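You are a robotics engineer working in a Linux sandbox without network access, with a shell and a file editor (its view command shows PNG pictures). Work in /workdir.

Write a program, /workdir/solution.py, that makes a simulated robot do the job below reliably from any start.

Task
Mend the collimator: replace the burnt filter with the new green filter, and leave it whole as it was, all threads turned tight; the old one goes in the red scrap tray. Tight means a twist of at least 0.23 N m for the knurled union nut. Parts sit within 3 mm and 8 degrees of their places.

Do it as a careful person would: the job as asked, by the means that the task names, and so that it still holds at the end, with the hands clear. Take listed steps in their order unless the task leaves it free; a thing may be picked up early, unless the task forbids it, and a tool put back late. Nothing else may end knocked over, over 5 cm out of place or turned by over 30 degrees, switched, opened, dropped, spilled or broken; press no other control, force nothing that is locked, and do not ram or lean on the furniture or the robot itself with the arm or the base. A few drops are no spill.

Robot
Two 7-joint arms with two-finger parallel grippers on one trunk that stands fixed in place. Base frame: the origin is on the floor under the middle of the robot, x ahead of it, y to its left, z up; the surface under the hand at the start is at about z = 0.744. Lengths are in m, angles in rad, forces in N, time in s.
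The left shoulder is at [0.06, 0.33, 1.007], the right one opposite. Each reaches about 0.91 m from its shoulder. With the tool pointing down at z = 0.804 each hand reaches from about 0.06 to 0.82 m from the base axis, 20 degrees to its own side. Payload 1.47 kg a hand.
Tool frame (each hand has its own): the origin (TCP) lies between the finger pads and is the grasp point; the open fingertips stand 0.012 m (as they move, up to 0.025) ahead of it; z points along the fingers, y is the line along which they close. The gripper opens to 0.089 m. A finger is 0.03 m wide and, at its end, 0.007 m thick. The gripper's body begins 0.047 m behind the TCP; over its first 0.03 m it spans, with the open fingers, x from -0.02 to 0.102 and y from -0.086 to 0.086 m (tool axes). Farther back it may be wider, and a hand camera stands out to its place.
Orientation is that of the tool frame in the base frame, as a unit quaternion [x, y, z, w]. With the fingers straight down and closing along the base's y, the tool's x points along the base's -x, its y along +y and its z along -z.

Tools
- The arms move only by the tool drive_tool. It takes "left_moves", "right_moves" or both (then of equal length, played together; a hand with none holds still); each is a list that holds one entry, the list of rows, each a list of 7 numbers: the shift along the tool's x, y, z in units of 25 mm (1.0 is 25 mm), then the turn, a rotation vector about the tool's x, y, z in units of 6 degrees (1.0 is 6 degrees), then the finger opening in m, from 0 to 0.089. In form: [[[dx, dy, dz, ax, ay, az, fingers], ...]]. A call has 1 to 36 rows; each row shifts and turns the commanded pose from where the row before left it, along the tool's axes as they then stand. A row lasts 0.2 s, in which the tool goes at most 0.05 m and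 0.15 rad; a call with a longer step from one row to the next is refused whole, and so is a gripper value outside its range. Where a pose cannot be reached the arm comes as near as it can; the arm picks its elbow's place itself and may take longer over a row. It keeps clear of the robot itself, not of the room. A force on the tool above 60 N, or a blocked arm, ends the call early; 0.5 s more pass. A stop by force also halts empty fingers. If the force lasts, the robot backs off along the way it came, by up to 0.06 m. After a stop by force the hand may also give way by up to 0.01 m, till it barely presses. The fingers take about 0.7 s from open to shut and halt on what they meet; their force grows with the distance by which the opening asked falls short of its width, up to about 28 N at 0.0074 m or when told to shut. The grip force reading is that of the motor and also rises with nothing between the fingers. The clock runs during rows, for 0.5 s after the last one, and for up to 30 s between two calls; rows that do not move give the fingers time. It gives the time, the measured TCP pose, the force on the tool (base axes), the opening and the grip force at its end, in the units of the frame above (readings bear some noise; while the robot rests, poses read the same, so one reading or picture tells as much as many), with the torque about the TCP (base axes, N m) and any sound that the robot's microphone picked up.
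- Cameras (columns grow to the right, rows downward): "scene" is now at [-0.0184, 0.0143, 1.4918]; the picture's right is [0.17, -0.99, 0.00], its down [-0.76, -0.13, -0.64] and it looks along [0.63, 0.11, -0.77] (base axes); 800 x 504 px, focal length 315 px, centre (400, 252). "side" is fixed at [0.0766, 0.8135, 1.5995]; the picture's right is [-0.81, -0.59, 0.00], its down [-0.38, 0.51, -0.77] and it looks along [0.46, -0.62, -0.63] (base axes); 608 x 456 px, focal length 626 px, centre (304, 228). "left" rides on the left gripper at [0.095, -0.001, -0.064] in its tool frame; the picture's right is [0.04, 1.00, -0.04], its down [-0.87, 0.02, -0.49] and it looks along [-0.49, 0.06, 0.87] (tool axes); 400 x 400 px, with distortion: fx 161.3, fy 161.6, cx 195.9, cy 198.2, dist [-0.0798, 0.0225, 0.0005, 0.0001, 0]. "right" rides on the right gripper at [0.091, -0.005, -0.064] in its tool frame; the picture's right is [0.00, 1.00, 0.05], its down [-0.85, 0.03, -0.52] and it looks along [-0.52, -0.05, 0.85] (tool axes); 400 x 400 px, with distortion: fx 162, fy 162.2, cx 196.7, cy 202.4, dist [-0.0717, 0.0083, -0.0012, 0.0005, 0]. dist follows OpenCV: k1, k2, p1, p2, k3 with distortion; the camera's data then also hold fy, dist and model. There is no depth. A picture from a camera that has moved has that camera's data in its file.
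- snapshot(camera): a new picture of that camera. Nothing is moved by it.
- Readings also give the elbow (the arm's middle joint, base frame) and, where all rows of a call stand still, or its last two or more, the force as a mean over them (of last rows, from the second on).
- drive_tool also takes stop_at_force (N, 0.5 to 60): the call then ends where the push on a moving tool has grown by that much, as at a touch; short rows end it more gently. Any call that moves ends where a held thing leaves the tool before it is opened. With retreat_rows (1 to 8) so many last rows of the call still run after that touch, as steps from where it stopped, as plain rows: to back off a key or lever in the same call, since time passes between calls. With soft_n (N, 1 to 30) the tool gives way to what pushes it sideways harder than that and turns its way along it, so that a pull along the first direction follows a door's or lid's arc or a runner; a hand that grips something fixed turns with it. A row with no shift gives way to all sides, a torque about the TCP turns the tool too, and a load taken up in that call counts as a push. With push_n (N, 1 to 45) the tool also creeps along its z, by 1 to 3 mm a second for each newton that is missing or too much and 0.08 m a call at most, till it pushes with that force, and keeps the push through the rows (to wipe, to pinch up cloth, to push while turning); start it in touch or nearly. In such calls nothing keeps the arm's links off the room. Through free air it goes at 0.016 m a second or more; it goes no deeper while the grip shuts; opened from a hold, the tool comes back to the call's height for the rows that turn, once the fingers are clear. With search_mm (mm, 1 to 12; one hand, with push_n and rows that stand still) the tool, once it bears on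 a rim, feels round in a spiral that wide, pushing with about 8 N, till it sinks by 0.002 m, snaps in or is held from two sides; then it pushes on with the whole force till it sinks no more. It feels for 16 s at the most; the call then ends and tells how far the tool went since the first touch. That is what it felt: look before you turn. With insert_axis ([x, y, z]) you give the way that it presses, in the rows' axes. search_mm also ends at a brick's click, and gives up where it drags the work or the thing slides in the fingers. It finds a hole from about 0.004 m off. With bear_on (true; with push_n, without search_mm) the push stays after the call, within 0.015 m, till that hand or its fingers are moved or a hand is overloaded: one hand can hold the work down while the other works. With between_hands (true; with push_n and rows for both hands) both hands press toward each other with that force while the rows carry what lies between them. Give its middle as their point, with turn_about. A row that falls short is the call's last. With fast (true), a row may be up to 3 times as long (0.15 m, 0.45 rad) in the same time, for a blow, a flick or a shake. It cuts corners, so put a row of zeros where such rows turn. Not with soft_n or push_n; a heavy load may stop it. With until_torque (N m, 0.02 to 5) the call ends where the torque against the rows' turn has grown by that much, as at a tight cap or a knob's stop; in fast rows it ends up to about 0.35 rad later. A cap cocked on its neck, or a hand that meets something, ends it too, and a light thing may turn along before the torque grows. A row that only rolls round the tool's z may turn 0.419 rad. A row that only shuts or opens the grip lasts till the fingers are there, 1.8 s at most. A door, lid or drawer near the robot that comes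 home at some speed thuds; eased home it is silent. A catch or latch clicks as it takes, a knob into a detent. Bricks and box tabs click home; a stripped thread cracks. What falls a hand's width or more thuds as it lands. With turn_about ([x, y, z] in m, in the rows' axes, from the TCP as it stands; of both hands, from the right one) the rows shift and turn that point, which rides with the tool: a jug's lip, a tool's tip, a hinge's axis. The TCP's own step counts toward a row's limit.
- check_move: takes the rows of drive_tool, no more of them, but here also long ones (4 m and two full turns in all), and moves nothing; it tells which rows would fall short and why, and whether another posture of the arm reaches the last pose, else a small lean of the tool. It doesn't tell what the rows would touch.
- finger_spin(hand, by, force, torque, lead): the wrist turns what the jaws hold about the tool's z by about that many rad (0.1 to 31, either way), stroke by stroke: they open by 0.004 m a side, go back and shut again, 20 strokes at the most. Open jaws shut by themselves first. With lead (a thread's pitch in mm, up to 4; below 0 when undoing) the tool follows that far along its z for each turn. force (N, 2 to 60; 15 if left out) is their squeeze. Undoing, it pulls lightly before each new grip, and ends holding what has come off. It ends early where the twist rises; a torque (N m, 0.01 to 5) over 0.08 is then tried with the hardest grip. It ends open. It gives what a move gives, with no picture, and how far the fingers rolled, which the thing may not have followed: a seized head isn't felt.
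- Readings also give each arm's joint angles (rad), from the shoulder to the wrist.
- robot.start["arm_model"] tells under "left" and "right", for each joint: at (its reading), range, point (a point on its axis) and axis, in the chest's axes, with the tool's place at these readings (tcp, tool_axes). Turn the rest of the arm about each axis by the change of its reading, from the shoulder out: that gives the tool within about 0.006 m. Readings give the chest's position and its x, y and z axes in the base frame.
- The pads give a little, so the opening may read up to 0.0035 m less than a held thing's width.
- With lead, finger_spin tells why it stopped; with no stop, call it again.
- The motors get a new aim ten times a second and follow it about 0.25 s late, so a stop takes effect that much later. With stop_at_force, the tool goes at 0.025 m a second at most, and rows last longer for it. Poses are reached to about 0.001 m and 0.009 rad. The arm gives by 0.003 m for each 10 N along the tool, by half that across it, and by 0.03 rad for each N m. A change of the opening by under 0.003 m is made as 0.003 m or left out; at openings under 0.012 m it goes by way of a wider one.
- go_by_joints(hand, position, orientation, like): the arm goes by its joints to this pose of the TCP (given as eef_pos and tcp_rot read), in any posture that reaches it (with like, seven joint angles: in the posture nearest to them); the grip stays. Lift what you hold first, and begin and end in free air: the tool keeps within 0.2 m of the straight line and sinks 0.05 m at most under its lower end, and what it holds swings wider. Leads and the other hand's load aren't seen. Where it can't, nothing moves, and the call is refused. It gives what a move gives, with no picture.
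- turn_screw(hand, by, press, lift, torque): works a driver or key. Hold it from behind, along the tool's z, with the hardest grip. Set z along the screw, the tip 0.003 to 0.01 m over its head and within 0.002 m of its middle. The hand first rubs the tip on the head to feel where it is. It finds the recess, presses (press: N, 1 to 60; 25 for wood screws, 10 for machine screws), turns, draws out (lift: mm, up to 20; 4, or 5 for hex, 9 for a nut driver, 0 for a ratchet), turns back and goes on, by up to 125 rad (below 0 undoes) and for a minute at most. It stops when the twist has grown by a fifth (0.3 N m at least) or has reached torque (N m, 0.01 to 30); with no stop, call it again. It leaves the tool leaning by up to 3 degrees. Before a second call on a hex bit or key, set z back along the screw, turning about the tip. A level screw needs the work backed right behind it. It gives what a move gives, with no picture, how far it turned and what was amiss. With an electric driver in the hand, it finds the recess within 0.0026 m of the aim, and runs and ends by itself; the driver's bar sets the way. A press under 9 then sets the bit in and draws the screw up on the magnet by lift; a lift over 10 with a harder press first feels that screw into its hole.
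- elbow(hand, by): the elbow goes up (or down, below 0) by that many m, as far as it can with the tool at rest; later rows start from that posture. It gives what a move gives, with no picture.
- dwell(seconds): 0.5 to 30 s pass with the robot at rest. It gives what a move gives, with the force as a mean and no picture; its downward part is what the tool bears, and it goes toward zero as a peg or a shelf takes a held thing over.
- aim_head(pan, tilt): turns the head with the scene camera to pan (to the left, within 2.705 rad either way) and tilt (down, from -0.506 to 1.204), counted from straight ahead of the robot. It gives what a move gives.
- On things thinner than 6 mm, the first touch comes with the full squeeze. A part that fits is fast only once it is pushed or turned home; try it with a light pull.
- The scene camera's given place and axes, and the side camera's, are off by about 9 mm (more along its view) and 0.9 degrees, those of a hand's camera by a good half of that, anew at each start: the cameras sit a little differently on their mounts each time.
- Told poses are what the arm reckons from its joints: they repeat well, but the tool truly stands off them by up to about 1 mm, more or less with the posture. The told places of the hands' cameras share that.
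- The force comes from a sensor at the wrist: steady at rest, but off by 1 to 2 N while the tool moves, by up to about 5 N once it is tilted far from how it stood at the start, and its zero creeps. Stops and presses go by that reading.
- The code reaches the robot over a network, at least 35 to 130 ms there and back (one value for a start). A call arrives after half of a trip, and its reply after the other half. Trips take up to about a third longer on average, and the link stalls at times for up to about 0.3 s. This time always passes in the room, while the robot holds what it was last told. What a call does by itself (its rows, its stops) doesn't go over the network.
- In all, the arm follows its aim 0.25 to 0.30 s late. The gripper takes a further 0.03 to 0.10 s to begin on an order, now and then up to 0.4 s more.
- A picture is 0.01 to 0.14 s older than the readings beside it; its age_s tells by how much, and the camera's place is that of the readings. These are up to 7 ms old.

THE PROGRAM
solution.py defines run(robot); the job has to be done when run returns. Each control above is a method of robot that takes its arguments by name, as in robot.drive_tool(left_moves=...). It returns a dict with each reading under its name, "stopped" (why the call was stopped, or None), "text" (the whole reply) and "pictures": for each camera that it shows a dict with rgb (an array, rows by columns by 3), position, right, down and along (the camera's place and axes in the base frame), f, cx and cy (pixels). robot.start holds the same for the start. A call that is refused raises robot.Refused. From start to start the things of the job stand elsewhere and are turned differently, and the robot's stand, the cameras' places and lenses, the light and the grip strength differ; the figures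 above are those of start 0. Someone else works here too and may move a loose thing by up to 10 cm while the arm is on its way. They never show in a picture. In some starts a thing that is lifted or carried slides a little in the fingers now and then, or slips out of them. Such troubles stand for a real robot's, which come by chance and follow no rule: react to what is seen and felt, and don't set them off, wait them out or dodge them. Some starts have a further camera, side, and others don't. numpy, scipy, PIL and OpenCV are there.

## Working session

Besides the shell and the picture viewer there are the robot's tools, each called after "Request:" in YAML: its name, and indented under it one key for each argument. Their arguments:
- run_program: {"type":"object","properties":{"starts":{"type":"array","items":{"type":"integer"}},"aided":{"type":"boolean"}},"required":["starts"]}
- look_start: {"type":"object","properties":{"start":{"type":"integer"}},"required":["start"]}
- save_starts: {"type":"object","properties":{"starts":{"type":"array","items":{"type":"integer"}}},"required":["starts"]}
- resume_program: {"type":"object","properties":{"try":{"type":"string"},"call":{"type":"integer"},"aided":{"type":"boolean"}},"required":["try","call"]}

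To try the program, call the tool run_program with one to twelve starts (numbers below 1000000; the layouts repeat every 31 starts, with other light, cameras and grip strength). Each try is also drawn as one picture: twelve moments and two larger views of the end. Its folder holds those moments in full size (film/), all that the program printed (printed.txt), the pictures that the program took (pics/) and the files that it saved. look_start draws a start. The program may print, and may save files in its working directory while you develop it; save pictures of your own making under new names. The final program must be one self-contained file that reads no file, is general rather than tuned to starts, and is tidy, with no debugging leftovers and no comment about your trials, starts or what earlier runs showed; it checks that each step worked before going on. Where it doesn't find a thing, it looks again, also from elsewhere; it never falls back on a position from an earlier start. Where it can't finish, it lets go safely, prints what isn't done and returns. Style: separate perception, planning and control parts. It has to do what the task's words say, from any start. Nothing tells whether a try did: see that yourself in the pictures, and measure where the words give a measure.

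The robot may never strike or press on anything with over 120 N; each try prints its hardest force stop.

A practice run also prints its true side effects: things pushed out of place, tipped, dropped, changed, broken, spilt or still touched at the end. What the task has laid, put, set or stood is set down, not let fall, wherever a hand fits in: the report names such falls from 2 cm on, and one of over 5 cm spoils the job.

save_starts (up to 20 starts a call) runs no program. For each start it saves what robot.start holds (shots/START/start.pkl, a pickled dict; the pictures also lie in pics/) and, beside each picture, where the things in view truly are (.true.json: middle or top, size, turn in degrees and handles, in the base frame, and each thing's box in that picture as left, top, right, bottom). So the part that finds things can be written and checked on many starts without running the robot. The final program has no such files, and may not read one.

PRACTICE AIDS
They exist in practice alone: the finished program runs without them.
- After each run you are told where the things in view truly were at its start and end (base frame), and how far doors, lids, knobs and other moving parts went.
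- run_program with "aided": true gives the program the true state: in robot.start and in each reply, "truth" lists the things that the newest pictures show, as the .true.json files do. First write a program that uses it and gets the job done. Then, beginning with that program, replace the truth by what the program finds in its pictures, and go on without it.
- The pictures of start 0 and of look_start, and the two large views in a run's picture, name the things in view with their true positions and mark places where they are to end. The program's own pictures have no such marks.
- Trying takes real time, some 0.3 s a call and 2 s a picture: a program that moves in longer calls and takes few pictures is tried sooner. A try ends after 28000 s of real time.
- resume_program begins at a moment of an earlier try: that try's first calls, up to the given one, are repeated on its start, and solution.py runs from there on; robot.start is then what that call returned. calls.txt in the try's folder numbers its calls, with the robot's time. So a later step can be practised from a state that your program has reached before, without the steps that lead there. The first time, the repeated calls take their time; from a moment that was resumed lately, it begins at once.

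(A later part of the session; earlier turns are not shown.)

```bash
cd /workdir && wc -l src/*.py && cat tools/build.sh && cat src/job.py
```

```text
  160 src/ctl.py
  106 src/geo.py
  598 src/job.py
  332 src/plan.py
  478 src/things.py
  183 src/vis.py
 1857 total
#!/bin/bash
# build.sh [hook files...]
cd /workdir
python3 - "$@" <<'P'
import sys
s='\n\n\n'.join(open(f'src/{n}.py').read().strip('\n') for n in 'geo vis things plan ctl job'.split())+'\n'
if sys.argv[1:]: s=s.replace('        found = score > LEAST','        self.last_score = score\n        found = score > LEAST')
for h in sys.argv[1:]: s+=open(f'tools/{h}.py').read()
compile(s,'solution.py','exec'); open('solution.py','w').write(s); print(len(s.splitlines()),'lines')
P
# ======================================================================================================================
# Control: turning the nut
# ======================================================================================================================

LEAD = 0.0015 / (2 * np.pi)
SNUG, TIGHT, AT_STOP = 0.11, 0.25, 0.40
HOLD_DOWN = 20.0
SEATED_RISE = 0.35 * THREAD_LENGTH


class Turner:
    """Turns the nut on the stand in strokes."""

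    def __init__(self, planner, arm, tilt):
        self.planner, self.scene, self.arm, self.tilt = planner, planner.scene, arm, tilt
        self.nut = self.scene.nut
        self.span = planner.span(arm, tilt)

    @property
    def roll(self):
        return wrap(split_axes(self.arm.aim.R)[1] - self.arm.outward(self.nut.pose.p))

    @property
    def twist(self):
        return self.arm.wrench[1, 2]

    def pose(self, roll):
        return self.planner.grasp(self.nut, self.nut.pose, self.arm.outward(self.nut.pose.p) + roll, self.tilt)

    def regrip(self, roll):
        """Lets go, rolls to where a stroke begins and grips the nut again."""
        arm = self.arm
        if not arm.opening:
            arm.release(0.014)
        count = 1 + int(abs(roll - self.roll) / (0.25 if self.tilt else 0.4))
        if arm.drive([self.pose(angle) for angle in np.linspace(self.roll, roll, count + 1)[1:]], fast=True):
            raise Mishap("the hand met something while going round the union nut")
        arm.tare()
        arm.grip(self.nut)

    def turn_by(self, angle, press=0.0, **options):
        """Turns the nut along its thread, round the axis on which the jaws have centred; tells if it was stopped."""
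        scene, hand, start = self.scene, self.arm.pose, self.roll
        across = at_level(hand.R[:, 1], 0)
        scene.plate.pose = slid(scene.plate.pose, *across[:2] * ((hand.p - self.nut.pose.p) @ across))
        scene.restack()
        hold = relative(self.pose(start), hand).p
        angles = np.linspace(0, angle, 2 + int(abs(angle) / 0.13))[1:]
        poses = [self.pose(start + done) for done in angles]
        stopped = self.arm.drive([Pose(placed(hold, pose) + (LEAD * done - GIVE[2] * press) * UP, pose.R)
                                  for done, pose in zip(angles, poses)], **options)
        scene.nut_rise = np.clip(scene.nut_rise + LEAD * (self.roll - start), 0, THREAD_LENGTH)
        scene.restack()
        return bool(stopped)

    def stroke(self, end, limit, press):
        """Turns the nut till the tool's roll is at the end; tells whether the twist reached the limit before."""
        count = 1 + int(abs(end - self.roll) / 1.4)
        angle = (end - self.roll) / count
        return any(self.turn_by(angle, press, until_torque=limit + np.clip(np.sign(angle) * self.twist, -0.04, 0.02))
                   for _ in range(count))

    def nudge(self, angle, press):
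        """Turns the nut a little, and shifts the aim toward bearing straight down on it with that force."""
        arm, swing = self.arm, turn(angle * UP)
        lever = arm.pose.p - self.nut.pose.p
        shift = swing @ lever - lever + 1.4 * GIVE * np.clip(arm.wrench[0] - press * UP, -9, 9)
        arm.drive([Pose(arm.aim.p + shift, swing @ arm.aim.R)])

    def bear_down(self, angles):
        """Turns the nut in steps, pressing so that the stand stays put (less as the pads slide); yields each twist."""
        height = self.arm.pose.p[2]
        for angle in angles:
            self.nudge(angle, HOLD_DOWN * np.interp(height - self.arm.pose.p[2], (0.0022, 0.0045), (1, 0)))
            yield self.twist

    def ease_off(self):
        for _ in range(10):
            if np.linalg.norm(self.arm.wrench[0]) > 2:
                self.nudge(0, -1)

    def lifts_off(self):
        """Tries the nut with a light pull."""
        height = self.arm.pose.p[2]
        return not self.arm.feel(raised(self.arm.aim, 0.007), 5, step=0.0012) and self.arm.pose.p[2] > height + 0.0045

    def loosen(self):
        """Turns the nut back in small steps; tells whether it then runs freely."""
        free = any(count > 5 and twist > -0.07 for count, twist in enumerate(self.bear_down([0] * 4 + [0.08] * 11)))
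        self.ease_off()
        return free

    def undo(self):
        """Unscrews the nut, and ends holding it just above the thread."""
        stiff = self.scene.nut_rise < SEATED_RISE
        for _ in range(int(8 * np.pi / self.span) + 8):
            self.regrip(-self.span)
            if stiff and not self.loosen():
                continue
            held = relative(self.arm.pose, self.nut.pose)
            if self.scene.nut_rise < THREAD_LENGTH or not self.lifts_off():
                stiff = self.stroke(self.span, 0.16, -2.0)
                if stiff or not self.lifts_off():
                    continue
            self.scene.nut_rise = THREAD_LENGTH
            self.nut.pose = Pose(chained(self.arm.pose, held).p, np.eye(3))
            return
        raise Unfinished("the union nut doesn't come off")

    def do_up(self):
        """Runs the nut down till it resists and tightens it. It must have gone down its whole thread.

        After the first turn the hand bears on it, so that the stand doesn't turn along when the nut seats.
        """
        for _ in range(int(8 * np.pi / self.span) + 8):
            if self.roll < 0.3 - self.span:
                self.regrip(self.span)
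            press = 1.5 if self.scene.nut_rise > THREAD_LENGTH - 2 * np.pi * LEAD else HOLD_DOWN / 2
            if not self.stroke(-self.span, 0.12, press):
                self.nudge(0, 0)
            elif self.tighten():
                if self.scene.nut_rise > SEATED_RISE:
                    self.scene.sound_layers = 0
                    raise Mishap("the union nut jams on its thread")
                return
        raise Mishap("the union nut doesn't take its thread")

    def tighten(self):
        """Turns on in small steps, with fresh grips, till the nut is tight; tells false if it still runs freely.

        It is tight at its stop, or when it has borne the full twist over many steps while the pads or the stand slip.
        """
        twists = []
        for attempt in range(4):
            spent = self.roll < 0.6 - self.span
            if attempt or spent:
                self.regrip(self.span if spent else self.roll)
            for count, twist in enumerate(self.bear_down([0] * 2 + [-0.03] * 14)):
                twists.append(twist)
                tight = twist > AT_STOP or sum(borne > TIGHT for borne in twists) >= 8 - attempt
                if tight or count > 5 and max(twists[-4:]) < 0.07:
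                    break
            self.ease_off()
            if tight or max(twists[-4:]) < SNUG:
                return tight
        raise Unfinished("something slips before the union nut is tight")


# ======================================================================================================================
# Control: the job
# ======================================================================================================================

MOST_STEPS = 40
SURVEY_SPOTS = ((0.545, 0.14), (0.545, -0.02))
FURTHER_SPOTS = ((0.47, 0.26), (0.42, 0.05), (0.6, 0.3))


class Job:
    def __init__(self, robot):
        self.robot = robot
        self.arms = [Arm(robot, "right"), Arm(robot, "left")]
        self.arm = self.arms[-1]
        self.scene = Scene()
        self.planner = Planner(self.scene, self.arms)
        self.first_views = {}
        self.just_found = []
        self.early_stop = 0.0

    # ---- getting about

    def use(self, arm):
        """Gives the work area to one arm."""
        if arm is not self.arm or arm.contorted:
            self.rest()
        self.arm = arm

    def rest(self):
        arm = self.arm
        with suppress(Mishap):
            arm.go(within_reach(arm, Pose(at_level(arm.aim.p, 1.08), arm.aim.R)))
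        if arm.pose.p[2] < 1.0:
            raise Mishap(f"the {arm.side} hand doesn't get clear of the table")
        arm.go_afresh(Pose(np.array([0.36, 1.2 * arm.shoulder[1], 1.1]), tool_axes(-arm.sense)))

    def travel(self, goal, opening=None):
        arm, load = self.arm, self.arm.load
        if opening is not None and not load:
            arm.opening = opening
        try:
            arm.go(*self.planner.way(arm, goal, max(arm.opening, arm.reading("grip_width")), load, arm.held))
        except Mishap:
            if arm.load is load:
                self.planner.shunned.append(goal)
            raise

    def by_nearness(self, point):
        return sorted(self.arms, key=lambda arm: apart(point, arm.shoulder) - 0.05 * (arm is self.arm))

    # ---- looking

    def overlook(self, point, height):
        """Takes a picture from about straight above a point."""
        heading = self.arm.outward(point)
        pose = Pose(at_level(point - 0.03 * toward(heading), self.scene.table + height), tool_axes(heading, 0.45))
        self.travel(within_reach(self.arm, pose), WIDE_OPEN)
        return self.arm.look()

    def look_over(self, arm, spots):
        """Takes pictures of the table from high above."""
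        self.use(arm)
        views = []
        for x, y in spots:
            self.travel(Pose(np.array([x, arm.sense * y, 1.04]), tool_axes(0, 0.26)), WIDE_OPEN)
            views.append(arm.look())
        return views

    def look_round(self, arm, point):
        """Takes pictures of a point from near by, from as many sides as an arm gets to."""
        views = []
        for pose in self.planner.viewpoints(arm, point, 3):
            self.use(arm)
            self.travel(pose, 0.07)
            views.append(arm.look())
        return views

    def find_slabs(self, views):
        """Finds the stand, the board and the tray, adding views from further places till all are seen."""
        further = list(product(reversed(self.arms), FURTHER_SPOTS))
        for slab in self.scene.slabs:
            while not self.scene.discover(slab, sum(views.values(), [])):
                if not further:
                    raise Unfinished(f"the {slab.name} isn't to be seen")
                arm, spot = further.pop(0)
                views[arm] += self.look_over(arm, [spot])

    def calibrate(self, views):
        for _ in range(2):
            changes, share = self.scene.measure([views[arm] for arm in self.arms])
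            for arm, change in zip(self.arms, changes):
                arm.mount = arm.mount + change
                views[arm] = [view.remounted(change) for view in views[arm]]
        self.scene.map_strangers(sum(views.values(), []))
        return share

    def survey(self):
        """Finds the slabs, measures the collimator and sets the cameras' mounts right."""
        scene, views = self.scene, {}
        for _ in range(3):
            for arm in self.arms:
                seen = self.look_over(arm, SURVEY_SPOTS)
                change = mount_from_fingers(seen)
                arm.mount, views[arm] = arm.mount + change, [view.remounted(change) for view in seen]
            self.find_slabs(views)
            self.calibrate(views)
            for arm in reversed(self.arms):
                views[arm] += self.look_round(arm, scene.tube.middle)
            if self.keep_sight(scene.plate, views[self.arm][-1]) and self.calibrate(views) > 0.5:
                break
        else:
            raise Unfinished("the collimator can't be measured")
        self.first_views = {arm: [(view, scene.cover(view)) for view in views[arm]] for arm in self.arms}
        scene.new.last_seen = scene.board.pose.p

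    def keep_sight(self, slab, view):
        """Updates a slab's place, looking from higher up if need be; tells whether the view has it where it was."""
        before = slab.pose.p
        if self.scene.track(slab, view):
            return apart(slab.pose.p, before) < 0.006
        for shift, height in (((0, 0, 0), 0.17), ((-0.06, 0.08, 0), 0.26), ((-0.06, -0.08, 0), 0.26)):
            if self.scene.track(slab, self.overlook(before + shift, height)):
                return False
        raise Unfinished(f"the {slab.name} isn't to be seen")

    def likely_spots(self, part):
        """Looks for a lost part, first where it was and then farther around. The steel nut has no colour to go by."""
        scene, arms = self.scene, self.by_nearness(part.last_seen)
        if part is not scene.nut:
            self.use(arms[0])
            yield from scene.spots_like(part, [self.overlook(part.last_seen, 0.16)])[:2]
        for arm in arms:
            views = self.look_over(arm, SURVEY_SPOTS)
            for slab in scene.slabs:
                scene.track(slab, min(views, key=lambda view: apart(view.p, slab.pose.p)))
            if part is not scene.nut:
                yield from scene.spots_like(part, views + self.look_over(arm, FURTHER_SPOTS))[:3]
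            yield from scene.spots_changed(part, views, self.first_views[arm])[:3]

    def search(self, part):
        """Finds a lost part and how it lies. It goes round twice, as the part may still have been rolling."""
        for _ in range(2):
            tried = []
            for spot in self.likely_spots(part):
                if all(apart(spot, old) > 0.02 for old in tried):
                    tried.append(spot)
                    self.scene.map_strangers([], [spot])
                    views = self.look_round(self.by_nearness(spot)[0], spot + part.height / 2 * UP)
                    if views and self.scene.inspect(part, views, spot):
                        self.just_found.append(part)
                        return self.scene.map_strangers(views)
        raise Unfinished(f"the {part.name} isn't to be found")

    def take_stock(self):
        """Sees what is on the stand, which may be a part that has fallen back, and what is still on the board."""
        scene = self.scene
        fallen = [part for part in scene.parts if not part.pose and apart(part.last_seen, scene.plate.pose.p) < 0.07]
        scene.stack += fallen[:1]
        scene.restack()
        for _ in range(2):
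            top = scene.stack[-1].middle if scene.stack else scene.seat(scene.new)
            views = self.look_round(self.by_nearness(top)[0], top + 0.02 * UP) or [self.overlook(top, 0.17)]
            if self.keep_sight(scene.plate, views[0]):
                break
        scene.check_stack(views)
        if scene.loose:
            scene.check_loose(self.overlook(scene.board.pose.p, 0.16))

    def sight(self, part):
        """Takes a new look at a part that isn't held and at its neighbours; tells whether all are where they were."""
        scene, view = self.scene, self.arm.look()
        if part in scene.stack:
            return self.keep_sight(scene.plate, view)
        if not scene.follow(part, [view]) and self.just_found.count(part) < 2:
            part.lose()
        return scene.check_loose(view, spare=self.just_found + [part])

    def sight_load(self, view):
        """Sees how far the held part has slid down in the fingers; tells whether it was seen."""
        part = self.arm.load
        drops = np.arange(0, part.longest_slide - 0.005, 0.007)
        seen = self.scene.follow(part, [view], (0.0002, 0.0002, 0.004), drops)
        self.arm.take(part)
        return seen

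    # ---- picking

    def reach_round(self, part, grasp):
        """Brings the open jaws down around a part; gives up, with the hand clear, if something has been moved."""
        arm, hold = self.arm, grasp.p - part.pose.p
        top = self.scene.tube if part in self.scene.stack and part is self.scene.nut else part
        above = max(HOVER, placed(top.points, top.pose)[:, 2].max() + 0.04 - grasp.p[2])
        self.travel(raised(grasp, above), part.gap(relative(grasp, part.pose)) + JAW_ROOM)
        if not self.sight(part):
            return False
        grasp = Pose(part.pose.p + hold, grasp.R)
        arm.go(raised(grasp, above - 0.008))
        if arm.feel(arm.trued(grasp), 6):
            raise Mishap(f"the fingers met something on the way to the {part.name}")
        if apart(grasp.p, arm.pose.p) > 0.001:
            arm.drive([arm.trued(grasp)])
        return True

    def lift(self, part, height):
        """Sees how a part sits in the jaws and lifts it straight up."""
        arm, scene = self.arm, self.scene
        part.pose = chained(arm.pose, part.squeezed(relative(arm.pose, part.pose)))
        scene.follow(part, [arm.look()])
        if part in scene.stack:
            scene.unstack()
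        arm.take(part)
        self.just_found.clear()
        goal = raised(arm.aim, height)
        if arm.feel(goal, 8) and arm.feel(goal, 12):
            raise Mishap(f"the {part.name} is caught")

    def unscrew(self):
        scene, nut, strokes = self.scene, self.scene.nut, self.planner.strokes()
        if strokes is None:
            raise Unfinished("the union nut is out of reach")
        self.use(strokes.arm)
        turner = Turner(self.planner, self.arm, strokes.tilt)
        if not self.reach_round(nut, turner.pose(0 if strokes.tilt else np.pi / 2 - strokes.span)):
            return False
        turner.undo()
        height = scene.tube.pose.p[2] + scene.tube.height + 0.01 - nut.pose.p[2]
        if not reaches(self.arm, raised(self.arm.aim, height)):
            self.arm.drive([turner.pose(roll) for roll in np.arange(turner.roll, 0, -0.13)])
        self.lift(nut, height)
        return True

    def draw_out(self, part, drag):
        """Draws a part along under the shut fingertips; it has to be looked at afresh then."""
        self.use(drag.arm)
        arm = self.arm
        self.travel(raised(drag.touch, HOVER), 0.0)
        arm.touch_down(drag.touch, 3)
        if arm.pose.p[2] < drag.touch.p[2] + 0.006:
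            path = between(arm, arm.aim, Pose(arm.aim.p + drag.shift, arm.aim.R), 0.002, 0.1)
            arm.drive([arm.aim] * 3 + path, push_n=6, insert_axis=(-arm.aim.R[2]).tolist())
        arm.feel(raised(arm.aim, HOVER), 15)
        self.planner.shunned.append(drag.touch)
        part.lose()

    def pick(self, part, goal):
        """Picks a part up; gives where it is to go first, or none if it has to be looked at again."""
        if part is self.scene.nut and part in self.scene.stack:
            return goal if self.unscrew() else None
        drag = self.planner.dragging(part)
        if drag:
            return self.draw_out(part, drag)
        transfer = self.planner.transfer(part, goal, self.arm)
        if transfer is None:
            raise Unfinished(f"the {part.name} is out of reach")
        self.use(transfer.arm)
        try:
            if not self.reach_round(part, transfer.grasp):
                return None
            self.arm.grip(part)
        except Mishap:
            self.planner.shunned.append(transfer.grasp)
            raise
        self.lift(part, 0.02)
        return transfer.goal

    # ---- placing

    def bring_over(self, part, stop, goal):
        """Carries the held part over its next stop; gives the tool's pose to set it down there, if there is one."""
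        arm, scene = self.arm, self.scene
        for looked_before in (False, True):
            spots = None if stop is goal else self.planner.relay_spots(part, goal)
            pose = self.planner.placing(arm, part, arm.held, stop, spots).pose
            if pose is None:
                return None
            self.travel(raised(pose, HOVER + scene.tube.height * (part is scene.nut and stop is scene.plate)))
            view = arm.look()
            if stop is not scene.plate:
                if looked_before or pose.R[2, 0] > 0.55 or self.keep_sight(stop, view):
                    return pose
            elif self.keep_sight(stop, view) and (self.sight_load(view) or looked_before):
                return self.planner.setting(part, arm.held, pose.R, scene.seat(part))
        return None

    def has_landed(self, part, early):
        """Whether a part is down although the hand stopped so much too high, as it has slid in the fingers.

        The slide is either seen, or felt from a stop that came just as early at another place.
        """
        before, self.early_stop = self.early_stop, early
        if self.sight_load(self.arm.look()) and self.scene.float_height(part, part.pose) < 0.008:
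            return True
        return abs(early - before) < 0.005 and early < part.longest_slide

    def set_down(self, part, pose, sure):
        """Sets a part on the board or in the tray. Unless it surely stands, it has to be looked at afresh."""
        arm, scene = self.arm, self.scene
        arm.touch_down(pose, 3)
        early = arm.pose.p[2] - pose.p[2]
        if early > 0.012 and not self.has_landed(part, early):
            self.planner.shunned.append(pose)
            raise Mishap(f"something is in the way of the {part.name}")
        arm.release()
        standing = sure and lean_of(part.pose) < 0.2
        if standing:
            part.pose = Pose(at_level(part.pose.p, scene.level(part.pose.p)), np.eye(3))
        arm.go(raised(arm.aim, HOVER))
        if not (standing and scene.follow(part, [arm.look()])):
            part.lose()

    def over_seat(self, part):
        return part.pose.p[2] - self.scene.seat(part)[2]

    def insert(self, part, pose):
        """Sets a ring or the tube into its seat. If it lands on the rim it feels round, which may drag the stand."""
        arm, scene = self.arm, self.scene
        arm.touch_down(pose, 4)
        if self.over_seat(part) > 0.0012:
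            self.sight_load(arm.look())
        landed = self.over_seat(part)
        if 0.0012 < landed < 0.007:
            arm.drive([arm.aim] * 5, push_n=5, search_mm=4, insert_axis=(-arm.aim.R[2]).tolist())
            arm.check_load()
            scene.plate.pose = slid(scene.plate.pose, *(part.pose.p - scene.plate.pose.p)[:2])
            scene.restack()
        if not -0.004 < self.over_seat(part) < max(0.002, landed - 0.002):
            scene.sound_layers = max(0, len(scene.stack) - 1)
            raise Mishap(f"the {part.name} doesn't go into its seat")
        arm.release()
        scene.stack.append(part)
        scene.restack()
        arm.go(raised(Pose(arm.aim.p, pose.R), HOVER))
        view = arm.look()
        scene.track(scene.plate, view)
        if not scene.follow(part, [view]) or apart(part.pose.p, scene.seat(part)) > 0.0025:
            raise Mishap(f"the {part.name} doesn't sit in its seat")
        scene.sound_layers = len(scene.stack)

    def screw_on(self, nut, pose):
        """Lowers the nut over the tube onto its thread and turns it tight."""
        arm, scene = self.arm, self.scene
        arm.go(Pose(at_level(pose.p, arm.aim.p[2] - 0.003), pose.R))
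        arm.touch_down(pose, 3)
        if self.over_seat(nut) > 0.008:
            raise Mishap("the union nut doesn't get down to its thread")
        arm.load = None
        scene.stack.append(nut)
        scene.restack()
        Turner(self.planner, arm, np.arcsin(pose.R[2, 0]) * (pose.R[2, 0] > 0.05)).do_up()
        scene.sound_layers = len(scene.stack)
        arm.release()
        arm.go(within_reach(arm, raised(arm.aim, 0.09)))

    def deliver(self, part, stop, goal):
        """Takes the held part to the next stop on the way to its goal, or else to the board."""
        scene = self.scene
        pose = self.bring_over(part, stop, goal)
        if pose is None and stop is not scene.board:
            return self.deliver(part, scene.board, goal)
        if pose is None:
            raise Unfinished(f"there is no place within reach for the {part.name}")
        if stop is not scene.plate:
            return self.set_down(part, pose, sure=stop is goal)
        return self.screw_on(part, pose) if part is scene.nut else self.insert(part, pose)

    # ---- the steps

    def step(self):
        """Makes the next move; tells whether the job is done."""
        scene = self.scene
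        if not scene.wanted and not scene.aloft(scene.tube):
            view = self.overlook(scene.plate.pose.p, 0.13)
            if not self.keep_sight(scene.plate, view):
                return False
            scene.sort_rings(view)
        for part in scene.parts:
            if not part.pose:
                self.search(part)
        move = self.planner.next_move()
        if move is None:
            return True
        part, goal = move
        try:
            stop = self.pick(part, goal)
            if stop:
                self.deliver(part, stop, goal)
        except Mishap:
            if part in scene.loose and not self.arm.load:
                part.lose()
            raise
        return False

    def back_off(self):
        """After a mishap: gets the hand clear and empty."""
        arm, scene = self.arm, self.scene
        if not arm.load and not arm.opening:
            arm.release()
        over_tube = scene.tube in scene.stack and apart(arm.aim.p, scene.plate.pose.p) < 0.05
        rise = max(0.01, scene.table + (0.18 if over_tube else 0.11) - arm.aim.p[2])
        arm.feel(within_reach(arm, raised(arm.aim, rise)), 15)
        if arm.load:
            self.deliver(arm.load, scene.board, scene.plate)

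    def mend(self):
        shaken = False
        self.survey()
        for _ in range(MOST_STEPS):
            try:
                if shaken:
                    self.back_off()
                    self.take_stock()
                    shaken = False
                if self.step():
                    return
            except Mishap as mishap:
                print(f"Trying again: {mishap}.")
                shaken = True
        raise Unfinished("too much has gone wrong")

    def left_to_do(self):
        scene = self.scene
        sound = scene.stack[:scene.sound_layers]
        scrapped = scene.old in scene.loose and scene.tray.beyond(scene.old.middle) < 0
        steps = {"put the burnt filter in the tray": scrapped,
                 "fit the green filter": scene.new in sound,
                 "put the collimator together and tighten its nut": sound == scene.wanted}
        return [step for step, done in steps.items() if not done]

    def leave(self):
        """Sets down what is still held, on the board or else straight below, and takes the hand away."""
        arm, scene = self.arm, self.scene
        with suppress(Mishap, Unfinished, self.robot.Refused):
            if arm.load:
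                self.back_off()
        with suppress(Mishap, self.robot.Refused):
            if arm.load:
                arm.feel(Pose(at_level(arm.aim.p, scene.table), arm.aim.R), 4)
            if not arm.opening:
                arm.release()
        with suppress(Mishap, Unfinished, self.robot.Refused):
            self.rest()


def run(robot):
    job = Job(robot)
    try:
        job.mend()
    except Exception as trouble:
        print(f"Stopped: {trouble}. Not done: {'; '.join(job.left_to_do())}.")
    job.leave()
```

View /workdir/runs/036_start241/film.png

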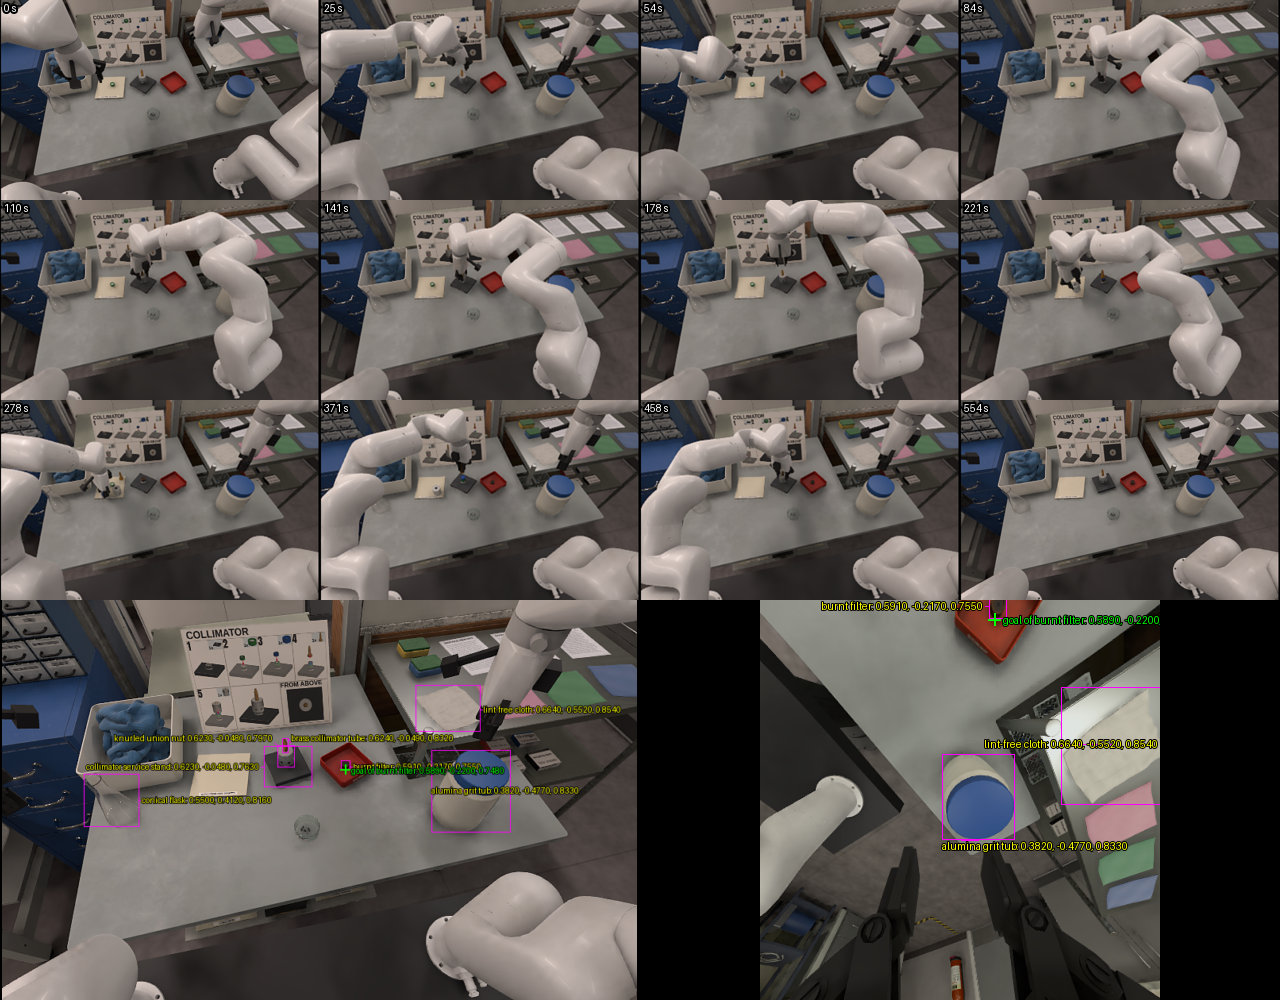

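View /workdir/runs/036_start244/film.png

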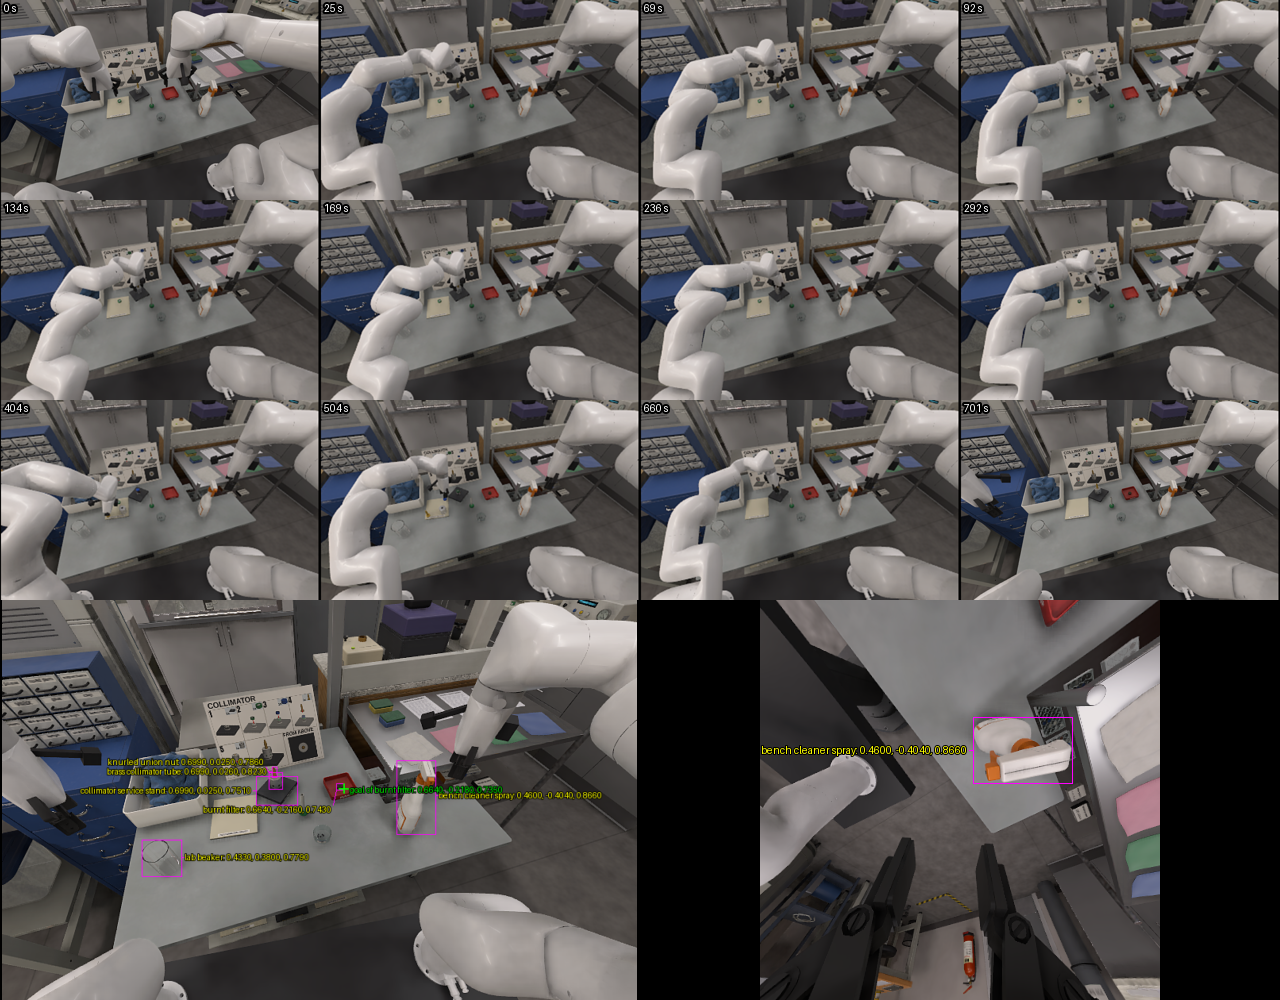

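```bash
cd /workdir && cat src/geo.py src/ctl.py && ls tools && cat tools/hook.py tools/tight.sh tools/tseq.py tools/ed.py
```

```text
"""Mends the collimator: takes it apart, scraps the burnt filter, fits the green one and tightens the nut."""

from collections import namedtuple
from contextlib import suppress
from functools import lru_cache
from itertools import product

import cv2
import numpy as np
from scipy.ndimage import gaussian_filter1d
from scipy.spatial.transform import Rotation

# ======================================================================================================================
# Geometry
# ======================================================================================================================

UP = np.array([0.0, 0.0, 1.0])
Pose = namedtuple("Pose", "p R")


def unit(v):
    return v / np.linalg.norm(v)


def turn(rotvec):
    return cv2.Rodrigues(np.asarray(rotvec, float))[0]


def rotvec_of(R):
    return Rotation.from_matrix(R).as_rotvec()


def wrap(angle):
    return (angle + np.pi) % (2 * np.pi) - np.pi


def bearing(v):
    return np.arctan2(v[1], v[0])


def toward(angle):
    return np.array([np.cos(angle), np.sin(angle), 0.0])


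def at_level(point, z):
    return np.array([point[0], point[1], z])


def apart(a, b):
    """Distance as seen from above."""
    return np.linalg.norm((np.asarray(a) - b)[..., :2], axis=-1)


def placed(points, pose):
    return np.asarray(points) @ pose.R.T + pose.p


def raised(pose, dz):
    return Pose(pose.p + dz * UP, pose.R)


def slid(pose, dx, dy, yaw=0.0):
    return Pose(pose.p + [dx, dy, 0], turn(yaw * UP) @ pose.R)


def chained(frame, pose):
    return Pose(placed(pose.p, frame), frame.R @ pose.R)


def relative(frame, pose):
    return Pose((pose.p - frame.p) @ frame.R, frame.R.T @ pose.R)


def swing_to(axis):
    """Rotation vector of the shortest turn that takes UP to the axis."""
    return toward(bearing(axis) + np.pi / 2) * np.arctan2(np.hypot(*axis[:2]), axis[2])


def lean_of(pose):
    return np.linalg.norm(swing_to(pose.R[:, 2]))


def tool_axes(heading, tilt=0.0):
    """Tool pointing down, its camera toward the heading, its fingers tilted that way."""
    return turn(heading * UP) @ turn([0.0, -tilt, 0.0]) @ np.diag([1.0, -1.0, -1.0])


def split_axes(R):
    """A tool orientation as (swing away from straight down, heading)."""
    swing = swing_to(-R[:, 2])
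    return swing, bearing(turn(-swing) @ R[:, 0])


def lathe(*profile):
    """Points of a convex solid of revolution, from its (radius, height) pairs in mm."""
    angles = np.linspace(0, 2 * np.pi, 36, endpoint=False)
    return np.array([r * toward(a) + z * UP for r, z in profile for a in angles]) / 1000


def box(*spans):
    return np.array(list(product(*spans)), float)


def tip_ahead(opening):
    """How far the fingertips stand ahead of the TCP."""
    return np.sqrt(0.055 ** 2 - (opening / 2 - 0.009) ** 2) - 0.030
# ======================================================================================================================
# Control: one arm
# ======================================================================================================================

WIDE_OPEN = 0.089
GIVE = np.array([0.00015, 0.00015, 0.0003])


class Mishap(Exception):
    """A step went wrong and may be tried again."""


class Unfinished(Exception):
    """The job can't be completed."""


class Arm:
    """Moves one arm, and keeps its commanded pose, its readings and what it holds."""

    def __init__(self, robot, side):
        self.robot, self.side, self.reply = robot, side, robot.start
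        model = robot.start["arm_model"][side]
        self.shoulder = np.array(robot.start["chest position"]) + model["point"][0]
        self.sense = np.sign(self.shoulder[1])
        self.aim, self.opening = self.pose, WIDE_OPEN
        self.mount, self.unloaded = np.zeros(6), np.zeros((2, 3))
        self.load = self.held = self.gap = None
        self.knocks = 0

    def reading(self, name):
        return np.array(self.reply[f"{self.side}_{name}"], float)

    @property
    def pose(self):
        return Pose(self.reading("eef_pos"), Rotation.from_quat(self.reading("tcp_rot")).as_matrix())

    @property
    def roll(self):
        return self.sense * self.reading("joint angles")[6]

    @property
    def contorted(self):
        joints = self.reading("joint angles")
        return np.abs(joints[[0, 2, 4]]).max() > 1.9 or joints[5] < -0.2

    @property
    def wrench(self):
        """Force and torque on the tool since it was last in free air."""
        return np.array([self.reading("wrist_force"), self.reading("wrist_torque")]) - self.unloaded @ self.pose.R.T

    def tare(self):
        self.unloaded = self.unloaded + self.wrench @ self.pose.R

    def outward(self, point):
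        return bearing(point - self.shoulder)

    def look(self):
        picture = dict(self.robot.snapshot(camera=self.side)["pictures"][self.side])
        return View(picture, self.pose, float(self.reading("grip_width")), self.mount)

    def drive(self, poses, **options):
        """Plays the poses as rows; gives why it was stopped, if it was."""
        for first in range(0, len(poses), 36):
            path = [self.aim] + poses[first:first + 36]
            steps = [relative(before, after) for before, after in zip(path, path[1:])]
            rows = np.array([[*step.p / 0.025, *np.degrees(rotvec_of(step.R)) / 6, self.opening] for step in steps])
            self.reply = self.robot.drive_tool(**{f"{self.side}_moves": [rows.tolist()]}, **options)
            if self.load:
                self.load.pose = chained(self.pose, self.held)
            if self.reply["stopped"] or "push_n" in options:
                self.reckon_aim(Pose(self.pose.p, path[-1].R) if "stop_at_force" in options else self.pose)
                return self.reply["stopped"]
            self.reckon_aim(path[-1])
        return None

    def reckon_aim(self, aim):
        """The commanded pose isn't told: it can differ from the measured one only by the arm's give and its play."""
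        force, torque = self.wrench
        relaxed = Pose(self.pose.p - GIVE * force, turn(-0.03 * torque) @ self.pose.R)
        play = relative(relaxed, aim)
        self.aim = chained(relaxed, Pose(np.clip(0.7 * play.p, -0.0008, 0.0008),
                                         turn(np.clip(0.7 * rotvec_of(play.R), -0.008, 0.008))))

    def go(self, *corners):
        """Moves through free air by way of the corners, gently if something is held."""
        for _ in range(3):
            poses, start = [], self.aim
            for corner in corners:
                leg = between(self, start, corner, *((0.025, 0.14) if self.load else (0.035, 0.3)))
                poses += [within_reach(self, pose) for pose in leg + leg[-1:]]
                start = corner
            stopped = self.drive(poses[:-2] + [corners[-1]] * 2, fast=not self.load)
            self.check_load()
            miss = relative(corners[-1], self.pose)
            if stopped or np.linalg.norm(self.wrench[0]) > 12:
                self.knocks += 1
                raise (Mishap if self.knocks < 3 else Unfinished)(f"the {self.side} arm met something on its way")
            if np.linalg.norm(miss.p) < 0.004 and np.linalg.norm(rotvec_of(miss.R)) < 0.03:
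                return self.tare()
            corners = corners[-1:]
        raise Mishap(f"the {self.side} arm doesn't get to its pose")

    def go_afresh(self, pose):
        """Goes to a pose high in free air, into a posture like the one at the start."""
        try:
            self.reply = self.robot.go_by_joints(hand=self.side, position=pose.p.tolist(),
                                                 orientation=Rotation.from_matrix(pose.R).as_quat().tolist(),
                                                 like=list(self.robot.start[f"{self.side}_joint angles"]))
            self.aim = self.pose
        except self.robot.Refused:
            self.go(pose)

    def trued(self, pose):
        """The aim that brings the tool to a pose straight below, given how far it now stands beside its aim."""
        return Pose(pose.p + at_level(self.aim.p - self.pose.p, 0), pose.R)

    def feel(self, goal, force, step=0.005):
        """Moves straight to a pose or till it is resisted; tells whether it was."""
        stopped = self.drive(between(self, self.aim, goal, step, 0.05), stop_at_force=force)
        self.check_load()
        return bool(stopped)

    def touch_down(self, goal, force):
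        """Lowers the tool toward the goal, and a little past it, till it bears on something."""
        self.feel(raised(self.trued(goal), 0.008), 4, step=0.004)
        goal, before = self.trued(goal), np.inf
        for _ in range(4):
            met = self.feel(raised(goal, -0.01), force, step=0.001)
            high = self.pose.p[2] - goal.p[2]
            if not met or high < 0.0007 or before - high < 0.0005:
                break
            before = high

    def jaws(self, opening):
        self.opening = opening
        self.drive([self.aim])

    def holds(self):
        return -0.0045 < self.reading("grip_width") - self.gap < 0.003

    def grip(self, part):
        self.gap = part.gap(relative(self.pose, part.pose))
        self.jaws(0.0)
        if not self.holds():
            self.drive([self.aim] * 2)
        if not self.holds():
            raise Mishap(f"the jaws missed the {part.name}")

    def take(self, part):
        self.load, self.held = part, relative(self.pose, part.pose)

    def release(self, room=JAW_ROOM):
        self.load = None
        self.jaws(min(WIDE_OPEN, float(self.reading("grip_width")) + room))

    def check_load(self):
        if self.load and not self.holds():
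            part, self.load = self.load, None
            part.lose()
            raise Mishap(f"the {part.name} slipped out")
ba.py
base.py
build.sh
cases.py
col.py
collect.py
dev.py
dims.py
drops.py
drops2.py
e1.py
e2.py
e3.py
e4.py
e5.py
e6.py
e7.py
ed.py
exp.py
exp2.py
exp3.py
exp_look.py
exp_press.py
exp_tray.py
fing.py
hook.py
lay.py
lg.sh
m.py
mkres.py
mock.py
mont.py
res.sh
rights.py
show.py
slips.py
sq.sh
state.py
summ.py
t_bare.py
t_disc.py
t_drag.py
t_held.py
t_insp.py
t_map.py
t_perch.py
t_right.py
t_share.py
t_survey.py
t_track.py
t_wrist.py
tight.sh
tq.py
tq2.py
trace.py
tseq.py
why.py


# ---- dev hook
import pickle, time, traceback, sys
np.set_printoptions(precision=1, suppress=True, linewidth=220)
_LOG = open('log.txt', 'w'); _S = dict(n=0, pic=0, job=None, T={}, t0=time.time(), shares=[])
def _log(*a): print(*a, file=_LOG, flush=True)
def _who():
    return '<'.join(f.name for f in traceback.extract_stack()[::-1] if f.name[0] not in '_<' and f.name not in ('step', 'mend', 'run', 'deliver', 'pick', 'main'))[:44]
_drive0, _look0, _fit0, _run0, _init0 = Arm.drive, Arm.look, fit, run, Job.__init__
def _drive(self, poses, **o):
    r = _drive0(self, poses, **o); _S['n'] += (len(poses) + 35) // 36; m = self.pose; e = m.p - poses[-1].p
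    _log('D%d t%.0f %s %s n%d' % (_S['n'], self.reply['clock'], self.side[0], _who(), len(poses)), 'p', m.p * 1e3, 'e', e * 1e3, 'er', np.round(rotvec_of(m.R @ poses[-1].R.T) * 1e3), 'roll %.2f tilt %.2f' % (self.roll, np.arcsin(m.R[2, 0])),
         'F', self.reading('wrist_force'), 'Tz %.2f' % self.reading('wrist_torque')[2], 'w %.1f' % (self.reading('grip_width') * 1e3), 'q', self.reading('joint angles'), (r or '')[:70], '|'.join(x for x in self.reply['text'].split('head pan, tilt')[-1].split('\n')[1:] if (r or '###')[:20] not in x and 'mean' not in x)[:110])
    return r
def _look(self):
    r = self.robot.snapshot(camera=self.side); pic = dict(r['pictures'][self.side]); _S['n'] += 1; _S['pic'] += 1
    T = {t['name']: t for t in r.get('truth') or [] if 'centre' in t}; _S['T'].update(T); sc = _S['job'].scene
    pickle.dump(dict(pic, rgb=cv2.imencode('.png', np.asarray(pic['rgb'], np.uint8))[1], tcp=self.pose.p, R=self.pose.R, w=float(self.reading('grip_width')), mount=self.mount, truth=T, who=_who(), side=self.side,
        state=dict(rise=sc.nut_rise, table=sc.table, scale=sc.scale, stack=[p.name for p in sc.stack], load=self.load and self.load.name, strangers=sc.strangers, things={t.name: (t.pose and tuple(t.pose), getattr(t, 'size', None)) for t in sc.parts + sc.slabs})), open('v%03d.pkl' % _S['pic'], 'wb'))
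    _log('V%d call%d %s' % (_S['pic'], _S['n'], _who()))
    return View(pic, self.pose, float(self.reading('grip_width')), self.mount)
def fit(*a, **k):
    r = _fit0(*a, **k); _S['shares'].append(r[1]); return r
def _err(t):
    T = [v for k, v in _S['T'].items() if t.name in k]
    if not T or not t.pose: return ''
    T = T[0]
    if isinstance(t, Slab): return 'err %s yaw %s' % ((t.pose.p - [*T['centre'][:2], T['foot_top_z'][0]]) * 1e3, T['yaw'])
    return 'err %s lean %.0f/%s' % ((t.middle - T['centre']) * 1e3, np.degrees(lean_of(t.pose)), T.get('tilt'))
def _see(name):
    f = getattr(Scene, name)
    def _w(self, t, *a, **k):
        _S['shares'] = []; p0 = t.pose and t.pose.p; r = f(self, t, *a, **k)
        _log('  S', name, t.name, r, 'share %.2f' % (self.last_score if name == 'inspect' else max(_S['shares'] + [0])), 'moved', None if p0 is None or not t.pose else (t.pose.p - p0) * 1e3, _err(t)); return r
    setattr(Scene, name, _w)
for _n in ('discover', 'track', 'follow', 'inspect'): _see(_n)
def _trace(cls, name):
    f = getattr(cls, name)
    def _w(self, *a, **k):
        if name != 'over_seat': _log('> %s %s' % (name, ' / '.join(x.name for x in a if hasattr(x, 'name'))))
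        try: r = f(self, *a, **k)
        except Exception as e: _log('! %s: %r' % (name, e)); raise
        if isinstance(r, (float, np.floating)): _log('< %s %.2f' % (name, r * 1e3))
        if name == 'calibrate': _log('< survey scale %.3f' % self.scene.scale, [a.mount * 1e3 for a in self.arms], [_err(s) for s in self.scene.slabs])
        return r
    setattr(cls, name, _w)
for _c, _ns in ((Job, 'survey calibrate pick deliver search back_off take_stock over_seat'), (Turner, 'do_up undo')):
    for _n in _ns.split(): _trace(_c, _n)
_af0 = Arm.go_afresh
def _af(self, pose): _af0(self, pose); _S['n'] += 1; _log('J%d' % _S['n'], self.side, self.reading('joint angles'), self.reply['stopped'])
Arm.go_afresh = _af
def _init(self, robot): _init0(self, robot); _S['job'] = self
Arm.drive, Arm.look, Job.__init__ = _drive, _look, _init
def run(robot):
    try: _run0(robot)
    except Exception: _log(traceback.format_exc()); print(traceback.format_exc()[-400:])
    _log('END real %.0f' % (time.time() - _S['t0']))
#!/bin/bash
for r in /workdir/runs/$1*; do echo "$(basename $r): $(grep "bear_down<tighten" $r/log.txt | sed -E 's/.* F \[ *\S+ +\S+ +([-0-9]+)\.[0-9 ]*\] Tz 0?(\S+).*/\2/' | tail -${2:-28} | paste -sd' ')"; done
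import glob,re,sys,numpy as np
n=0
for f in sorted(sum([glob.glob(f'/workdir/runs/{p}*/log.txt') for p in sys.argv[1:]],[])):
    L=[l for l in open(f).read().split('\n') if l.startswith('D')]; seq=[]; z0=None; T0=0
    for l in L+['Dx p [0 0 0] roll 0 tilt 0 F [0 0 0] Tz 0']:
        m=re.search(r' p \[(.*?)\].*roll (\S+) tilt (\S+) F \[(.*?)\] Tz (\S+)',l); z=float(m[1].split()[2])
        if ' regrip<' in l: T0=float(m[5])
        if 'bear_down<tighten' in l or 'bear_down<strain' in l: seq.append((z0-z,float(m[4].split()[2]),float(m[5])-T0,float(m[2]),float(m[3])))
        else:
            if seq:
                n+=1; a=np.array(seq)
                if 0.09<a[:,2].max()<=0.40:
                    print(f.split('/')[-2],'roll %.1f tilt %.2f'%tuple(a[0,3:])); print('  dz',' '.join('%3.0f'%(10*x) for x in a[:,0])); print('  F ',' '.join('%3.0f'%x for x in a[:,1])); print('  T ',' '.join('%3.0f'%(100*x) for x in a[:,2]))
            seq=[]; z0=z
print(n,'tightens')
def ed(name,*pairs):
    p=f'/workdir/src/{name}.py' if '/' not in name else f'/workdir/{name}.py'; s=open(p).read()
    for a,b in zip(pairs[::2],pairs[1::2]):
        if isinstance(a,tuple):
            i=s.index(a[0]); j=s.index(a[1],i+1) if a[1] else len(s); s=s[:i]+b+s[j:]
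        else:
            assert s.count(a)==1,(s.count(a),a); s=s.replace(a,b)
    open(p,'w').write(s)
```

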